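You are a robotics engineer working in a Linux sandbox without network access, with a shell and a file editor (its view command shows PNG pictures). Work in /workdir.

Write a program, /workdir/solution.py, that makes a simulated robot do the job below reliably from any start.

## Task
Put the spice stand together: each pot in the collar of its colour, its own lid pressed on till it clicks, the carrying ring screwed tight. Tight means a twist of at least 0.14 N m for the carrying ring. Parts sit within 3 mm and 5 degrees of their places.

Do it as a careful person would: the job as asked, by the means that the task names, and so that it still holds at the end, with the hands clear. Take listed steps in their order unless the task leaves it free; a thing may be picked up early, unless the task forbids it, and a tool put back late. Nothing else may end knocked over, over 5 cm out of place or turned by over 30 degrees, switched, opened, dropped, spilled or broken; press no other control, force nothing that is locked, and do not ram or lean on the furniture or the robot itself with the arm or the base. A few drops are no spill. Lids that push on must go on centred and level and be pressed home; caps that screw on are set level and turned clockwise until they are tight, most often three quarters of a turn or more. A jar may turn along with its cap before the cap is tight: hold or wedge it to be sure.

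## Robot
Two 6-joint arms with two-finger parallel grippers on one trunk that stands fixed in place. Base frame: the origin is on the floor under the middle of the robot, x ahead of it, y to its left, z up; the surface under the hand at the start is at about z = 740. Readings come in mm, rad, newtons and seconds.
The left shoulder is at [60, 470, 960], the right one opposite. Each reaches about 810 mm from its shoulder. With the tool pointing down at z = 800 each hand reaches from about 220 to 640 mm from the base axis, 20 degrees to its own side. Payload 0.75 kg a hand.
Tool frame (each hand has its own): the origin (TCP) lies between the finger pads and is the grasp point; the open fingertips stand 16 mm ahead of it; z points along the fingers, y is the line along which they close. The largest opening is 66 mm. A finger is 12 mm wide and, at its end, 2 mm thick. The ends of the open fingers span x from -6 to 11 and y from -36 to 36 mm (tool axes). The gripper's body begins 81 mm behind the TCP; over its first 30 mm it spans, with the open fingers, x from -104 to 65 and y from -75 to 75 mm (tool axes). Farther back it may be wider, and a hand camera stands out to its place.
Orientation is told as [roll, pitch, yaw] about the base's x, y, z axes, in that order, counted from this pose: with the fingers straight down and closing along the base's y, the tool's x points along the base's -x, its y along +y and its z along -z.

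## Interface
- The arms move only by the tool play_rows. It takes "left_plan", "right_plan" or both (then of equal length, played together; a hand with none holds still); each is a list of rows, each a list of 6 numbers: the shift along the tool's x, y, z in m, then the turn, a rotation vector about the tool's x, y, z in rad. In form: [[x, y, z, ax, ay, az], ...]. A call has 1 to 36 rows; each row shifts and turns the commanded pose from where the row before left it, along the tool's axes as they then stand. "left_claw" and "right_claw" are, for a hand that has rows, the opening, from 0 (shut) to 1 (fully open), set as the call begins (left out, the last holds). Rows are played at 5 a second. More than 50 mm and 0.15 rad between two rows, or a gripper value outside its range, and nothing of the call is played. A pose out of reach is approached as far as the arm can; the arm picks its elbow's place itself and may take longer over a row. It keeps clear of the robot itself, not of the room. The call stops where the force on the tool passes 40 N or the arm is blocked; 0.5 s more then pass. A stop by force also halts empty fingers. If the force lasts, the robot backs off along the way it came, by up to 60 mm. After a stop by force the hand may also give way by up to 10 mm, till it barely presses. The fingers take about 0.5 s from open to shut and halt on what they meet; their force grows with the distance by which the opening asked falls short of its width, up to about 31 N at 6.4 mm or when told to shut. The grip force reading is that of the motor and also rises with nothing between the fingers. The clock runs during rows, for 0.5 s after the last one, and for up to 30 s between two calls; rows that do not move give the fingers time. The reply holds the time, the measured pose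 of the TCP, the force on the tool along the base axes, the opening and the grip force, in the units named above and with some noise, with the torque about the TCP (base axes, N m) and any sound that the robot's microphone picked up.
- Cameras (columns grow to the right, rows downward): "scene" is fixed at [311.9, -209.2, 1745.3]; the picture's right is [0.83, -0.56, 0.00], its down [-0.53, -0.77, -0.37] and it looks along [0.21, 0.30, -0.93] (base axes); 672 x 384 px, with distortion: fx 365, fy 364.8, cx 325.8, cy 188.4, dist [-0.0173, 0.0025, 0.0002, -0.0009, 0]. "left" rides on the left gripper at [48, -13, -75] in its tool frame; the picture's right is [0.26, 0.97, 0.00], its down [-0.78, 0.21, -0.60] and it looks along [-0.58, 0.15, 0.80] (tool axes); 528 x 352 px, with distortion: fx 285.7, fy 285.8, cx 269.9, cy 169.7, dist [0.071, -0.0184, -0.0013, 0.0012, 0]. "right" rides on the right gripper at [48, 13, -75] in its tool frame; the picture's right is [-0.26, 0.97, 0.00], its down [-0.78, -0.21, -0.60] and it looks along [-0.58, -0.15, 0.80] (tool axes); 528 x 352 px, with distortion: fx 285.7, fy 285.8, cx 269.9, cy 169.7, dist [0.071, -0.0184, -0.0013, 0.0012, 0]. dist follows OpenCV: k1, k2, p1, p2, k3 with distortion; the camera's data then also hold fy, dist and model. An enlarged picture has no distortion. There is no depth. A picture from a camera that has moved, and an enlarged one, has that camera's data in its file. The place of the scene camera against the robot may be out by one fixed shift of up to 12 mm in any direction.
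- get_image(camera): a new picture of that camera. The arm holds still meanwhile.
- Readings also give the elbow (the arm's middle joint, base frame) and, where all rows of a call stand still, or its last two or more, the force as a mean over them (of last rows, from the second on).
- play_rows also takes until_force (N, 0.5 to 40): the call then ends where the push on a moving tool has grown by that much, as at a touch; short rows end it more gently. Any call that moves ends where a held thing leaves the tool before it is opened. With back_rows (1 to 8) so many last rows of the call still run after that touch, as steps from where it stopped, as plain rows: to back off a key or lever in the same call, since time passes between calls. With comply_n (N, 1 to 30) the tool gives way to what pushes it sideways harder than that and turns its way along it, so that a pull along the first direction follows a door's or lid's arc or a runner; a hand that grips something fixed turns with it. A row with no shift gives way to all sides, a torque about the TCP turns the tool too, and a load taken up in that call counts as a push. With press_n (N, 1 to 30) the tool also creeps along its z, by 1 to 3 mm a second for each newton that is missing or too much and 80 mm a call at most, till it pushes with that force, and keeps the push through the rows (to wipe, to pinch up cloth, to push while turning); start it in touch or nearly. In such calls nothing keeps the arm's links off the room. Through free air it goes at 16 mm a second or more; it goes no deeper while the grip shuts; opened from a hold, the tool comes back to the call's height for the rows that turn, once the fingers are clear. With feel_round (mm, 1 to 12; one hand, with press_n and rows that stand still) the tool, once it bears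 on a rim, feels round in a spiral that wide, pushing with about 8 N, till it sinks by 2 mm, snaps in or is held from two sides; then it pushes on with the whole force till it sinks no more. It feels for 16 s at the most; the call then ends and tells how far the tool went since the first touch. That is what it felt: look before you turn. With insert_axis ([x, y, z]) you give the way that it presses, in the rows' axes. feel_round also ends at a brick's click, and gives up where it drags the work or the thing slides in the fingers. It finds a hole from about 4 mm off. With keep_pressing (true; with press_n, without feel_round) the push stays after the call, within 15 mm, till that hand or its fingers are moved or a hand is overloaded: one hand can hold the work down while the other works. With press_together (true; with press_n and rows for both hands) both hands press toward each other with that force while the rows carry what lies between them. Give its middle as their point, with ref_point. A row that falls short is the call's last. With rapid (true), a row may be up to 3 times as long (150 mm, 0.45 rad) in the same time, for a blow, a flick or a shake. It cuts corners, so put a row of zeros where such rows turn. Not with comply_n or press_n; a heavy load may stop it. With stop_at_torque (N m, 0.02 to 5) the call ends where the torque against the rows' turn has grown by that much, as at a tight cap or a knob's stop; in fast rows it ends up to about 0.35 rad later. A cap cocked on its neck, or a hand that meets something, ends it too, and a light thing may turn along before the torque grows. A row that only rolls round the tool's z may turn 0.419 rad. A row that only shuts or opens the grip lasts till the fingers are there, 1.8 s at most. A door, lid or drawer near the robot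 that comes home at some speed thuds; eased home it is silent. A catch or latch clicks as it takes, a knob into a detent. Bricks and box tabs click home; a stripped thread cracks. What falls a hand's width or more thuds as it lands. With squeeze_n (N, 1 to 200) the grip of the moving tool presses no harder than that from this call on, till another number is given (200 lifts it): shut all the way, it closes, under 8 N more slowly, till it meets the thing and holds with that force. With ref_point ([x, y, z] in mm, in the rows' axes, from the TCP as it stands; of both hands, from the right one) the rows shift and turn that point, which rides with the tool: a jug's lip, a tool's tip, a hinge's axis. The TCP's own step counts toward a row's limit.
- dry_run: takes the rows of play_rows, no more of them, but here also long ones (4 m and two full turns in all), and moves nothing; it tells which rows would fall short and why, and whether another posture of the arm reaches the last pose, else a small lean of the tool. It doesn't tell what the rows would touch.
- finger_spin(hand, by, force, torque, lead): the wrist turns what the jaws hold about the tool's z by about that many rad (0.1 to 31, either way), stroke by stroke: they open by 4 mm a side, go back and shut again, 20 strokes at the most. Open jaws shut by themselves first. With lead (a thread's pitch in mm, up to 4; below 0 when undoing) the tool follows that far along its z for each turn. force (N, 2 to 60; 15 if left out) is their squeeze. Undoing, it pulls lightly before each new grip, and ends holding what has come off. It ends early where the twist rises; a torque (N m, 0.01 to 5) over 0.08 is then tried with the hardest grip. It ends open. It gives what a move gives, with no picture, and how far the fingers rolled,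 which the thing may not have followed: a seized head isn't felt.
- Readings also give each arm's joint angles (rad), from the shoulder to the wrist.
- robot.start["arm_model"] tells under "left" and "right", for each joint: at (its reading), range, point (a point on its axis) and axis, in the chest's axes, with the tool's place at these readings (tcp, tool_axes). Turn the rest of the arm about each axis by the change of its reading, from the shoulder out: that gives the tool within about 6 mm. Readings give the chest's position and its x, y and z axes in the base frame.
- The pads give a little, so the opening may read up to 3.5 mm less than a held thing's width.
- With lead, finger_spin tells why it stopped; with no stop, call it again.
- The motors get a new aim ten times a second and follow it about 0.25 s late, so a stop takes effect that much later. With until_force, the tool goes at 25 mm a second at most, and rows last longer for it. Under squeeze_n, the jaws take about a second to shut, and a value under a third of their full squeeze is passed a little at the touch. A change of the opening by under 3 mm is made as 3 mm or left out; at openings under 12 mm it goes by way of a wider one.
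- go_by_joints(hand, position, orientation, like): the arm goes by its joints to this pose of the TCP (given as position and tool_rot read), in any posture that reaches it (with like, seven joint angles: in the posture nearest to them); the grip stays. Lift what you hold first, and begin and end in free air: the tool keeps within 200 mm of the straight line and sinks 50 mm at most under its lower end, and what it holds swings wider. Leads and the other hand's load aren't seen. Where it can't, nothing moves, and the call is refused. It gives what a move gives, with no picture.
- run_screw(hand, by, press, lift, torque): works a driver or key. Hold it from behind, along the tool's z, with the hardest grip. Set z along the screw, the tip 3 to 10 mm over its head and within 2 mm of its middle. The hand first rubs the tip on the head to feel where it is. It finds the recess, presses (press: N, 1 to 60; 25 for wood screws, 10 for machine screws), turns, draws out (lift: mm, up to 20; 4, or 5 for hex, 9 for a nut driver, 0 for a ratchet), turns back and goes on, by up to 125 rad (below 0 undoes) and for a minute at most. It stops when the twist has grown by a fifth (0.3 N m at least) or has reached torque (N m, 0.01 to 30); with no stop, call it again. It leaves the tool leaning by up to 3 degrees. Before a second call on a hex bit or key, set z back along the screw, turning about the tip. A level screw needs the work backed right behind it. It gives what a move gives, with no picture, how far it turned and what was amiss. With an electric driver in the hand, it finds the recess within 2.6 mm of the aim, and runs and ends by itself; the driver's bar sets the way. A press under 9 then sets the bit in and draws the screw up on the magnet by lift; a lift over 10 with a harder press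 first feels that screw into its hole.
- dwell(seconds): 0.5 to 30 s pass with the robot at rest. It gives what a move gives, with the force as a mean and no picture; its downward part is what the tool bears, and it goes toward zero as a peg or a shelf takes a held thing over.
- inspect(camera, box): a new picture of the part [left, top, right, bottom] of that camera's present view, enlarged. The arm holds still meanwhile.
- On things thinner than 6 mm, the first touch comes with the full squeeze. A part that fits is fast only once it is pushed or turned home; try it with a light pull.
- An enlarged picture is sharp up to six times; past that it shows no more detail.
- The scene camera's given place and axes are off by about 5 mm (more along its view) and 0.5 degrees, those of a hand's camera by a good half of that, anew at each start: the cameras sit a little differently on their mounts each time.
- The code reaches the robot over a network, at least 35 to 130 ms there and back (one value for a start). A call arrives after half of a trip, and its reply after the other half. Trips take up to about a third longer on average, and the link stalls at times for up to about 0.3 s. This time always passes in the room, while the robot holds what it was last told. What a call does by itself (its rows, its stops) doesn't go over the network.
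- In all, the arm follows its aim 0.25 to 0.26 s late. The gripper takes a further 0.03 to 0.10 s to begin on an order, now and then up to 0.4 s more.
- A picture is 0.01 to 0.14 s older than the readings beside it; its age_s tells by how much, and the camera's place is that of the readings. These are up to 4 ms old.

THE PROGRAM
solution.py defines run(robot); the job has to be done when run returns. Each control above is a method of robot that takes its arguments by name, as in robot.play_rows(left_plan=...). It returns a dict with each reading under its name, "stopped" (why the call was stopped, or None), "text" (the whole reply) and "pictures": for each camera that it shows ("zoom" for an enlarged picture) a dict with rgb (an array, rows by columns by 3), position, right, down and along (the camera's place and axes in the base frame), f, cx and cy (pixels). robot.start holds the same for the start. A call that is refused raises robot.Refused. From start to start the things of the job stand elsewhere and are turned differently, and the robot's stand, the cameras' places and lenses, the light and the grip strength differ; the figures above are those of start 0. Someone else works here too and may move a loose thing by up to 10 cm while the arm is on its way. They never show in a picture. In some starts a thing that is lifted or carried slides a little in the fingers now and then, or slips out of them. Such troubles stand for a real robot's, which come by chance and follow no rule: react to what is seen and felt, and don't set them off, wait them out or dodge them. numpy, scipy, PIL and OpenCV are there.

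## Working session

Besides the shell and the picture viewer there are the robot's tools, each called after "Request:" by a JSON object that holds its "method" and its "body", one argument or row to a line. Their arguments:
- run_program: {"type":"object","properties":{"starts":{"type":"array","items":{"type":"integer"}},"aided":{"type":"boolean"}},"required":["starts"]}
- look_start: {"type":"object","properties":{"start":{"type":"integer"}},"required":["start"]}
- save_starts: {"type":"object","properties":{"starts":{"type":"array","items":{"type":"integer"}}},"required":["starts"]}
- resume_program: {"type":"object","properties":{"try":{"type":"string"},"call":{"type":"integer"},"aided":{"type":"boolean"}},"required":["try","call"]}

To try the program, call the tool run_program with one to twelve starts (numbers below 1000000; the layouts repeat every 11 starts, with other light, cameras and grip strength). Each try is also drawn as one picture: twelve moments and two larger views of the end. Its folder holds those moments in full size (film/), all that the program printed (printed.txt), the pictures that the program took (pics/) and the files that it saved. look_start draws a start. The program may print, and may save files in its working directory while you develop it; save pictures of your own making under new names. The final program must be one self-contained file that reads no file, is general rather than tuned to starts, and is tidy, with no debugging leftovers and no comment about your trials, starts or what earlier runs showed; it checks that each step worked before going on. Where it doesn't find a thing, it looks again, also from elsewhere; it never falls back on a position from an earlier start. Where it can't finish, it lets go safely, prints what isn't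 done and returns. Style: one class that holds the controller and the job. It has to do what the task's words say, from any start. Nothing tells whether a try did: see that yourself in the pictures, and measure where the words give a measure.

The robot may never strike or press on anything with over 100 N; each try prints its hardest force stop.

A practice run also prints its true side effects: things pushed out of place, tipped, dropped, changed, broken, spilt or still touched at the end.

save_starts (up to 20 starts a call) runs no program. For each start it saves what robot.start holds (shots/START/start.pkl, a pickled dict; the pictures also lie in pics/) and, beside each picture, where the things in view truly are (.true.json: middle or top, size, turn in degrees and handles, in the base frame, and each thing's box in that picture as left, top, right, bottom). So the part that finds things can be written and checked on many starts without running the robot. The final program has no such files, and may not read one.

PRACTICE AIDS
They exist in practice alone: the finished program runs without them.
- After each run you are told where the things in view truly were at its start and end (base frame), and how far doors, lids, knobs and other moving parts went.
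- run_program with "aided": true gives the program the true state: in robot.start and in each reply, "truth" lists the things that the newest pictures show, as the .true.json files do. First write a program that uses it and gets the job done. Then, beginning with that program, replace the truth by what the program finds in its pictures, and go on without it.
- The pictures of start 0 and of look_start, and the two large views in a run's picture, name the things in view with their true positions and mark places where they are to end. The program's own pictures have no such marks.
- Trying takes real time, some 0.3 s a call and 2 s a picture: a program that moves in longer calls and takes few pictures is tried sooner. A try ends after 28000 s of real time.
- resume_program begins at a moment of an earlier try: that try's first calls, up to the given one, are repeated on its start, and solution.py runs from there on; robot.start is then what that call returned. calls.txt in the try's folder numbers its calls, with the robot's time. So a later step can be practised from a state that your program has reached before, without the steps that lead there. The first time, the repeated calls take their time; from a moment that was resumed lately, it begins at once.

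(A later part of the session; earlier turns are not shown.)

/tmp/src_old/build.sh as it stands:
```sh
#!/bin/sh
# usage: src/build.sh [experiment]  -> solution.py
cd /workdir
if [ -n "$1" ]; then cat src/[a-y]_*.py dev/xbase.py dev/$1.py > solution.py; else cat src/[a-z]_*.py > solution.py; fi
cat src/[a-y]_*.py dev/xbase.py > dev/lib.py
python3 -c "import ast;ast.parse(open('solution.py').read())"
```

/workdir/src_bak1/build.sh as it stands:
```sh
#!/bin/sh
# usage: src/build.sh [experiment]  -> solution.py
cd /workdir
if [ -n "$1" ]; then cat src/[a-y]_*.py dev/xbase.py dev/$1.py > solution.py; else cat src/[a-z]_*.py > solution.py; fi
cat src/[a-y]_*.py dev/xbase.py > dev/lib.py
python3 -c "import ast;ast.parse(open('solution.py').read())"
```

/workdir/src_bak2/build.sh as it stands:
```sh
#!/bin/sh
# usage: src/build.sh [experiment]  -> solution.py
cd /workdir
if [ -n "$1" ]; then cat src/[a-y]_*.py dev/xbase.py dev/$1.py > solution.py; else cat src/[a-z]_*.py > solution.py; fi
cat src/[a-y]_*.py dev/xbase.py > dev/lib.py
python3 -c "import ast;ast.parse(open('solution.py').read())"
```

```bash
cd /workdir; grep "^9[12][0-9] \|^93[0-9] " runs/044_start136/joints.txt | cut -c1-230 | sed -n '1,30p' | cut -d' ' -f1-4,5-  | sed 's/<advance.*aim/ aim/' | tail -22; grep "^924\|^936" runs/044_start136/calls.txt; grep -h "out of reach" runs/044_start136/detail.txt | head -1; grep -c "out of reach" runs/0{38,44}_*/detail.txt | grep -v ":0"; for x in "131 422 490" "135 383 461" "135 712 788" "136 762 829"; do set -- $x; echo "== $x"; awk -v a="#$2|ring $2" -v b="SURVEY #$3" '$0~a{f=1} f&&($0~/cand.*\(/||$0~/visited/||$0~/^   t/){print} $0~b{exit}' runs/044_start$1/detail.txt | cut -c1-150 | head -14; done
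```

```text
917 1502.8 l glide<settle<regrip<screw aim [-0.692  0.852  0.857 -0.026  1.42  -0.291] q [-0.691  0.857  0.857 -0.028  1.422 -0.288] p [488.1 104.9 868. ] F [ 1.  -1.3  2.7] M [4. 5. 1.] w 61.6
918 1504.6 l wait<regrip<screw aim [-0.692  0.852  0.857 -0.026  1.42  -0.291] q [-0.691  0.86   0.857 -0.028  1.421 -0.288] p [488.4 105.3 866.5] F [ 2.7 -2.2  4.5] M [13. 14. -1.] w 4.3
919 1506.0 l press<stroke<screw aim [-0.692  0.867  0.865 -0.025  1.42  -0.291] q [-0.691  0.86   0.855 -0.026  1.422 -0.288] p [488.5 105.3 866.2] F [-3.7  3.6  7.6] M [-3.  2. -2.] w 4.3
920 1511.9 l stroke<screw aim [-0.692  0.867  0.865 -0.025  1.42   2.85 ] q [-0.691  0.864  0.867 -0.026  1.414  2.836] p [486.9 106.  861.5] F [-4.8  3.8 -0.2] M [-13.  -6.   5.] w 3.2
921 1513.9 l press<tighten<screw aim [-0.691  0.892  0.882 -0.025  1.414  2.836] q [-0.691  0.862  0.871 -0.024  1.41   2.833] p [486.9 106.2 861.3] F [ 8.7 -7.6 14.7] M [ 9. 14.  2.] w 3.2
922 1515.1 l tighten<screw aim [-0.691  0.892  0.882 -0.025  1.414  2.916] q [-0.691  0.862  0.871 -0.024  1.412  2.902] p [486.7 106.3 861.2] F [-4.2  2.7  7. ] M [ -9. -23.  23.] w 3.2
923 1516.3 l tighten<screw aim [-0.691  0.892  0.882 -0.025  1.414  2.956] q [-0.691  0.862  0.871 -0.024  1.412  2.934] p [486.8 106.4 861.2] F [-0.3  0.8  9.1] M [-5. -8. 26.] w 3.2
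924 1518.5 l wait<regrip<screw aim [-0.691  0.892  0.882 -0.025  1.414  2.956] q [-0.693  0.862  0.869 -0.026  1.412  2.93 ] p [486.7 106.  861.5] F [-5.2  4.1 -1.7] M [ -6. -14.   1.] w 61.9
925 1519.3 l anchor<wait<regrip<screw aim [-0.692  0.833  0.864 -0.026  1.412  2.93 ] q [-0.693  0.862  0.869 -0.024  1.414  2.93 ] p [486.6 106.1 861.6] F [-0.1  0.3 -0.1] M [ 5. 14. -3.] w 61.9
926 1521.3 l press<regrip<screw aim [-0.692  0.805  0.849 -0.028  1.412  2.93 ] q [-0.691  0.862  0.857 -0.028  1.412  2.93 ] p [489.  103.3 865.8] F [ 0.7 -0.8 -3.4] M [-12. -16.   2.] w 61.9
927 1527.1 l regrip<screw aim [-0.692  0.805  0.849 -0.028  1.412 -0.208] q [-0.693  0.853  0.857 -0.028  1.407 -0.206] p [490.1 102.4 870.6] F [11.7 -9.5 -1.3] M [ 4. 12.  0.] w 61.9
929 1529.0 l glide<settle<regrip<screw aim [-0.688  0.851  0.841 -0.027  1.433 -0.209] q [-0.693  0.86   0.848 -0.026  1.435 -0.209] p [487.4 104.9 868.5] F [-10.3   8.5  -0.4] M [-12.  -8.   2.] w 61.9
930 1530.8 l wait<regrip<screw aim [-0.688  0.851  0.841 -0.027  1.433 -0.209] q [-0.691  0.862  0.846 -0.028  1.436 -0.206] p [487.9 105.4 868.5] F [-8.   6.8 -0.7] M [ -5. -17.   3.] w 6.1
931 1532.8 l press<stroke<screw aim [-0.688  0.879  0.856 -0.025  1.433 -0.209] q [-0.691  0.869  0.853 -0.026  1.422 -0.209] p [488.2 105.5 862.2] F [-0.9  0.9  7.8] M [-3.  6.  7.] w 3.6
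932 1534.0 l stroke<screw aim [-0.688  0.879  0.856 -0.025  1.433  2.85 ] q [-0.689  0.871  0.852 -0.03   1.424 -0.059] p [487.9 105.4 861.7] F [-2.2  0.8 -0.3] M [-2. 10. 22.] w 4.0
933 1536.0 l press<tighten<screw aim [-0.689  0.899  0.867 -0.028  1.423 -0.059] q [-0.691  0.871  0.86  -0.028  1.414 -0.07 ] p [487.9 105.5 859.3] F [-3.4  3.1  4.8] M [-13.  -8.  25.] w 3.2
934 1537.2 l tighten<screw aim [-0.689  0.899  0.867 -0.028  1.423 -0.019] q [-0.691  0.873  0.857 -0.028  1.417 -0.045] p [487.9 105.4 859.1] F [ 4.9 -4.   9.8] M [ 9. 16. 54.] w 3.6
935 1538.2 l tighten<screw aim [-0.689  0.899  0.867 -0.028  1.423 -0.045] q [-0.691  0.873  0.859 -0.028  1.417 -0.058] p [487.8 105.4 859. ] F [ 4.6 -3.3  9.7] M [15. 16. 37.] w 3.2
936 1540.2 l wait<let_go aim [-0.689  0.899  0.867 -0.028  1.423 -0.045] q [-0.691  0.873  0.857 -0.028  1.417 -0.07 ] p [487.7 105.3 859.2] F [-6.4  2.6 -1.5] M [ -7. -13.   0.] w 62.3
937 1541.0 l anchor<wait<let_go aim [-0.689  0.843  0.854 -0.03   1.414 -0.068] q [-0.691  0.873  0.857 -0.028  1.417 -0.07 ] p [487.8 105.4 859.3] F [ 0.9 -0.6  0.1] M [ 7. 14. -2.] w 62.3
938 1542.2 l glide<let_go aim [-0.686  0.802  0.797 -0.029  1.487 -0.071] q [-0.686  0.864  0.796 -0.03   1.487 -0.072] p [490.2 106.1 882.7] F [ 0.2 -1.3 -4.3] M [ -4. -14.  -2.] w 62.3
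939 1543.6 l glide<let_go aim [-0.694  0.731  0.855 -0.028  1.514 -0.071] q [-0.691  0.784  0.855 -0.03   1.513 -0.07 ] p [478.7 112.9 909.7] F [ 6.1 -3.9 -1.5] M [-13. -15.   5.] w 62.3
924 1518.5 s play_rows
936 1540.2 s play_rows
   !! 924 play_rows 1518.5 ["left hand out of reach, approached as far as the arm can: row 1 (row 1: the arm can't take that pose from this"]
runs/044_start136/detail.txt:2
== 131 422 490
   t110 #428 s <locate stand 0.77 e1719 [-0.8  0.3  1.2] tilt 0.3
   cand ring False 12s [(73, [335.0, -1.0, 804.0], 0)]
   cand ring True 8s [(41, [521.0, 47.0, 820.0], 24), (36, [516.0, 43.0, 836.0], 23), (23, [545.0, 51.0, 819.0], 8), (20, [565.0, 75.0, 825.0], 2), (1
   cand ring False 13s [(75, [335.0, -1.0, 804.0], 0)]
   cand ring True 9s [(30, [534.0, 49.0, 821.0], 16), (29, [513.0, 45.0, 810.0], 25)]
   cand ring True 16s [(23, [488.0, 130.0, 775.0], 86)]
   cand ring False 24s [(61, [337.0, 1.0, 791.0], 2), (56, [344.0, -13.0, 772.0], 2), (40, [352.0, -26.0, 759.0], 2)]
   cand ring True 13s [(22, [425.0, 154.0, 825.0], 1), (21, [470.0, 136.0, 804.0], 3)]
   cand ring False 24s [(159, [335.0, -0.0, 789.0], 0), (67, [323.0, -20.0, 808.0], 2)]
   t111 #490 r <locate ring 0.73 e130 [ 1.9  1.4 -2.6] tilt 0.4
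   visited ring [335, 0, 789] True
SURVEY #490 rounds 15 visited ['r+'] lost: []
== 135 383 461
   t93 #389 s <locate stand 0.78 e1560 [-0.7  0.   1.2] tilt 0.3
   cand lid False 6s [(213, [488.0, 379.0, 768.0], 1), (176, [489.0, -101.0, 765.0], 0), (54, [672.0, -197.0, 766.0], 35)]
   cand lid True 6s [(26, [541.0, 146.0, 753.0], 164), (23, [465.0, 57.0, 810.0], 12), (22, [526.0, 50.0, 801.0], 164), (20, [501.0, 33.0, 789.0], 6)]
   cand lid False 6s [(214, [488.0, 379.0, 768.0], 1), (175, [489.0, -101.0, 764.0], 1), (52, [672.0, -197.0, 766.0], 35)]
   cand lid True 5s [(24, [527.0, 51.0, 799.0], 163), (24, [540.0, 145.0, 756.0], 164), (22, [465.0, 57.0, 812.0], 13), (21, [502.0, 35.0, 784.0], 5)]
   cand lid False 10s [(95, [488.0, -98.0, 767.0], 1), (67, [497.0, -110.0, 755.0], 3)]
   cand lid True 9s [(57, [461.0, 69.0, 804.0], 1), (21, [455.0, 176.0, 785.0], 66), (21, [494.0, 188.0, 773.0], 103), (20, [474.0, 179.0, 806.0], 104
   cand lid False 9s [(30, [699.0, -1.0, 763.0], 144)]
   cand lid True 9s [(40, [461.0, 69.0, 804.0], 0)]
   cand lid False 10s [(224, [489.0, 381.0, 762.0], 1), (132, [478.0, 381.0, 776.0], 0), (37, [702.0, 225.0, 775.0], 34)]
   cand lid True 8s [(20, [417.0, 169.0, 790.0], 38), (20, [427.0, 190.0, 796.0], 56)]
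   cand lid False 11s [(144, [491.0, -101.0, 764.0], 0), (118, [481.0, -110.0, 781.0], 1), (49, [713.0, 169.0, 757.0], 146), (37, [522.0, 9.0, 771.0],
   cand lid True 9s [(32, [510.0, 11.0, 793.0], 41), (30, [533.0, 15.0, 770.0], 126), (29, [515.0, 18.0, 778.0], 46)]
   cand lid False 9s [(60, [498.0, -94.0, 758.0], 2), (57, [691.0, -162.0, 771.0], 145), (45, [489.0, -110.0, 774.0], 1), (29, [673.0, -202.0, 765.0],
== 135 712 788
   t153 #715 s <locate stand 0.75 e1617 [ 0.1  0.2 -0.4] tilt 0.4
   cand ring True 7s [(66, [514.0, 172.0, 774.0], 82), (42, [540.0, 126.0, 776.0], 104), (39, [504.0, 141.0, 813.0], 2), (36, [518.0, 20.0, 825.0], 18
   cand ring True 7s [(65, [514.0, 172.0, 775.0], 82), (53, [499.0, 147.0, 830.0], 10), (44, [503.0, 152.0, 810.0], 12), (41, [540.0, 126.0, 775.0], 1
   cand ring True 15s [(54, [509.0, 177.0, 778.0], 87), (49, [504.0, 177.0, 786.0], 69), (38, [478.0, 147.0, 779.0], 101), (29, [474.0, 172.0, 822.0],
   cand ring True 14s [(24, [470.0, 129.0, 827.0], 6), (22, [425.0, 150.0, 810.0], 2)]
   t154 #782 l <locate ring 0.39 e23 [-12.7  -0.2  16.2] tilt 110.8
   t155 #784 l <locate ring 0.38 e20 [ 1.4 -0.8 -3. ] tilt 103.1
   t156 #786 l <locate ring 0.40 e19 [-6.6  3.  11.7] tilt 109.2
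   visited ring [540, 126, 776] False
   t157 #788 l <locate ring 0.63 e102 [ 10.7  32.8 -43.4] tilt 79.5
   visited ring [504, 141, 813] True
SURVEY #788 rounds 18 visited ['r-', 'r+'] lost: []
== 136 762 829
   t173 #765 s <locate stand 0.79 e1649 [ 0.1 -0.  -0. ] tilt 0.1
   cand ring False 11s [(123, [336.0, 2.0, 757.0], 94), (26, [377.0, 39.0, 761.0], 101)]
   cand ring True 7s [(23, [349.0, 32.0, 826.0], 1), (19, [453.0, 50.0, 767.0], 90)]
   cand ring False 12s [(123, [336.0, 2.0, 757.0], 95), (31, [350.0, 28.0, 801.0], 1), (28, [374.0, 45.0, 760.0], 102)]
   cand ring True 8s [(20, [453.0, 50.0, 766.0], 90), (19, [341.0, 15.0, 814.0], 58)]
   cand ring True 13s [(25, [478.0, 183.0, 815.0], 2)]
   cand ring True 10s [(32, [437.0, 217.0, 806.0], 45), (24, [424.0, 198.0, 801.0], 51), (23, [456.0, 193.0, 812.0], 28), (20, [447.0, 179.0, 768.0], 
   cand ring False 24s [(123, [334.0, 2.0, 750.0], 96), (56, [322.0, 21.0, 768.0], 87), (29, [367.0, 51.0, 755.0], 89), (28, [367.0, 9.0, 747.0], 90)]
   cand ring True 14s [(21, [371.0, 102.0, 793.0], 45)]
   cand ring False 24s [(101, [330.0, -6.0, 758.0], 96)]
   t174 #829 r <locate ring 0.63 e132 [ 14.4 -20.  -20.8] tilt 96.0
   visited ring [322, 21, 768] True
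SURVEY #829 rounds 17 visited ['r+'] lost: []
```

```bash
cd /workdir; for x in "136 762 12" "130 699 9" "132 448 9" "135 712 7"; do set -- $x; echo "== $x"; grep -B$3 "^NO GRIP.* $2" runs/044_start$1/detail.txt | cut -c1-170; done; grep "^7[4-6][0-9] " runs/044_start136/joints.txt | sed 's/aim.* p / p /' | cut -c1-150 | sed -n '2,18p'
```

```text
== 136 762 12
collars ['white', 'red', 'green', 'blue'] [[2.0, 1.0, -4.0], [47.0, -21.0, -25.0], [-21.0, 29.0, -7.0], [-19.0, -6.0, 24.0]]
    ring True [ 609.  -310.5  756.1] tilt 95 [] []
   t166 #731 r <locate ring 0.72 e169 [ 0.4 -0.1  0.2] tilt 95.0
   t167 #734 r <grip ring 0.76 e158 [-0.4  0.9  0.1] tilt 95.3
gripped ring right STEM at 95 cost 29.5 tilt 7 w 7.9 miss [-0.6 -0.3 -1.9] [-0.1  0.4 -0.1] F [6.2 0.8 6.7] call 737
   t168 #739 r _held<check_hold ring 0.68 e58 [-0.2  0.3  0. ] tilt 95.6
   t169 #742 r _held<check_hold ring 0.70 e61 [-0.  -0.1 -1.3] tilt 97.3
   t170 #748 r <locate ring 0.68 e132 [ 1.   0.2 -0.2] tilt 95.4
ADV ring ok  #729 1047
checkpoint 749
   t171 #752 l <locate ring 0.65 e125 [-0.1 -1.6 -0.8] tilt 96.0
   t172 #755 l <grip ring 0.70 e122 [-0.6  1.3  0.6] tilt 95.5
NO GRIP ring 762
== 130 699 9
   t149 #676 l <grip ring 0.82 e129 [0.1 0.5 1.1] tilt 107.4
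gripped ring left LEANING_LOOP at 107 cost 53.9 tilt 2 w 38.1 miss [-0.6  0.5  0.5] [0.  0.1 0.1] F [2.4 0.1 6.9] call 682
   t150 #684 l _held<check_hold ring 0.78 e105 [  1.5   7.3 -30.6] tilt 44.1
   t151 #687 l _held<check_hold ring 0.77 e111 [ 2.1 -6.2 -1. ] tilt 2.7
   t152 #692 l <locate ring 0.46 e18 [ 35.8 -22.8 -14.7] tilt 44.3
ADV ring ok  #671 1073
checkpoint 693
   t153 #696 l <locate ring 0.50 e19 [  8.6 -11.  -14.7] tilt 43.9
   t154 #699 l <grip ring 0.10 e-60 [-7.9 -8.2  1.2] tilt 45.2
NO GRIP ring 699
== 132 448 9
   !! 435 play_rows 642.4 ['heard: snap']
   press [-0.2  1.7  0.8] F [ 0.9  1.6 15.6] Mz -0.13 w 13.7 snap 435
   t108 #440 l <confirm stand 0.72 e431 [ 0.2 -0.4 -0.1] tilt 0.3
   t109 #441 l <confirm white lid 0.85 e67 [0.2 0.7 1.8] tilt 0.4
   seat lid [-0.4  0.9  1.7] 0.1 [0. 0. 0.] F [-0.9  1.4 -4.1] Mz -0.06 w 35.8 snap 441
ADV white lid ok seated #406 648
checkpoint 442
   t110 #445 l <locate red lid 0.67 e96 [-6.1  2.4 10.9] tilt 133.7
   t111 #448 l <grip red lid 0.18 e-27 [ 8.4  0.5 -0.4] tilt 163.8
NO GRIP red lid 448
== 135 712 7
   t150 #698 l <locate ring 0.59 e93 [ 1.6  3.1 -8.9] tilt 63.1
   visited ring [508, 167, 790] True
SURVEY #698 rounds 2 visited ['r+'] lost: []
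collars ['green', 'blue', 'white', 'red'] [[-18.0, 23.0, -5.0], [-20.0, -7.0, 27.0], [3.0, 1.0, -3.0], [40.0, -18.0, -22.0]]
    ring True [509.8 169.8 782.1] tilt 63 [] []
   t151 #700 l <locate ring 0.61 e91 [-0.3  0.3  0.8] tilt 62.6
   t152 #703 l <grip ring 0.49 e46 [ 0.8  0.1 -0.5] tilt 62.4
NO GRIP ring 712
741 1039.6 r glide<put_down<advance<advance<assemble<  p [327.6 -13.8 785.7] F [0.9 0.5 2.4] M [-17.  14.   4.] w 8.3
743 1041.1 r glide<settle<put_down<advance<advance<as  p [326.  -14.1 771.9] F [0.6 1.2 1.1] M [-20.   8.   1.] w 8.3
744 1042.7 r glide<put_down<advance<advance<assemble<  p [326.9 -13.5 762.6] F [0.8 1.4 1.9] M [-13.  15.   3.] w 8.3
745 1044.2 r wait<let_go<put_down<advance<advance<ass  p [327.1 -14.  762.1] F [-0.2 -1.8  1.8] M [ 3.  2. -4.] w 26.3
746 1045.6 r glide<let_go<put_down<advance<advance<as  p [326.4 -16.  789.1] F [ 1.3  3.8 -4.2] M [16. -6. -1.] w 26.3
747 1046.8 r glide<let_go<put_down<advance<advance<as  p [321.3 -22.3 815.3] F [ 5.2  8.1 -4.5] M [ 19. -10.  -2.] w 26.3
749 1048.5 l wait<step_done<assemble<finish<work  p [335.9 470.7 984.9] F [1.4 1.  0. ] M [-2. -6.  2.] w 65.9
750 1053.2 r travel<park<take_turn<visit<visit<grip<g  p [ 339.3 -469.2  986.1] F [ 6.7 -0.4  0.7] M [-5.  7.  5.] w 26.3
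751 1057.0 l travel<face<<genexpr><visit<visit<grip<g  p [313.   41.8 838.9] F [-3.1  6.4  1.4] M [15.  2. -3.] w 65.9
753 1059.5 l wait<grip<grip<take<advance<advance<asse  p [313.2  39.8 839.3] F [-1.4  3.3  1.3] M [13. 11.  1.] w 25.9
754 1062.7 l travel<grip<grip<take<advance<advance<as  p [351.5  28.  781.9] F [-8.   3.5  6. ] M [ 21. -60.  29.] w 25.9
756 1064.6 l glide<settle<grip<grip<take<advance<adva  p [349.9   9.3 785.9] F [-4.1  6.1 10.3] M [ 34. -73.  -1.] w 25.9
757 1065.8 l glide<settle<grip<grip<take<advance<adva  p [347.7   7.4 786.3] F [ 2.  -0.3 11.2] M [  51. -114.   17.] w 25.9
758 1067.6 l wait<grip<grip<take<advance<advance<asse  p [346.7   6.9 786.3] F [ 4.6 -1.6 14.4] M [  68. -135.    1.] w 0.0
759 1068.5 l anchor<let_go<grip<grip<take<advance<adv  p [348.5   9.5 784.6] F [ 5.8 -4.2  2.9] M [ 23. -56.   3.] w 0.0
760 1070.0 l wait<let_go<grip<grip<take<advance<advan  p [349.9  11.  784.1] F [ 5.6 -4.8  2.4] M [ 20. -39.  -5.] w 25.9
761 1071.2 l glide<let_go<grip<grip<take<advance<adva  p [362.1  32.9 798.1] F [ 6.3 -6.5 -5.1] M [ -3. -13.  15.] w 25.9
```

```bash
cd /workdir && cat src/build.sh && ls src dev && wc -l src/*.py && diff -r src src_bak3 && echo same
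```

```text
#!/bin/sh
# usage: src/build.sh [experiment]  -> solution.py  (lines marked #DBG are left out of the final build)
cd /workdir
if [ -n "$1" ]; then cat src/[a-y]_*.py dev/xbase.py dev/$1.py > solution.py; else cat src/[a-z]_*.py | grep -v '#DBG' > solution.py; fi
cat src/[a-y]_*.py dev/xbase.py > dev/lib.py
python3 -c "import ast;ast.parse(open('solution.py').read())"
dev:
all0.py
an10.py
an10b.py
base.py
bundle.py
e1.py
e2.py
e3.py
e4.py
e5.py
e6.py
e7.py
ed.py
ev.sh
fit_fingers.py
fitshape.py
kin.py
lib.py
mont.py
off.py
scan1.py
scan2.py
shapes0.py
stats.py
t1.py
t10.py
t11.py
t12.py
t13.py
t14.py
t15.py
t16.py
t17.py
t2.py
t3.py
t4.py
t5.py
t6.py
t7.py
t8.py
t9.py
vis0.py
vis1.py
x1.py
x10.py
x11.py
x12.py
x2.py
x3.py
x4.py
x5.py
x6.py
x7.py
x8.py
x9.py
xbase.py

src:
a_geom.py
b_vision.py
build.sh
c_ctrl.py
d_plan.py
e_seat.py
f_job.py
z_run.py
  179 src/a_geom.py
  395 src/b_vision.py
  472 src/c_ctrl.py
  329 src/d_plan.py
  173 src/e_seat.py
  237 src/f_job.py
    4 src/z_run.py
 1789 total
same
```

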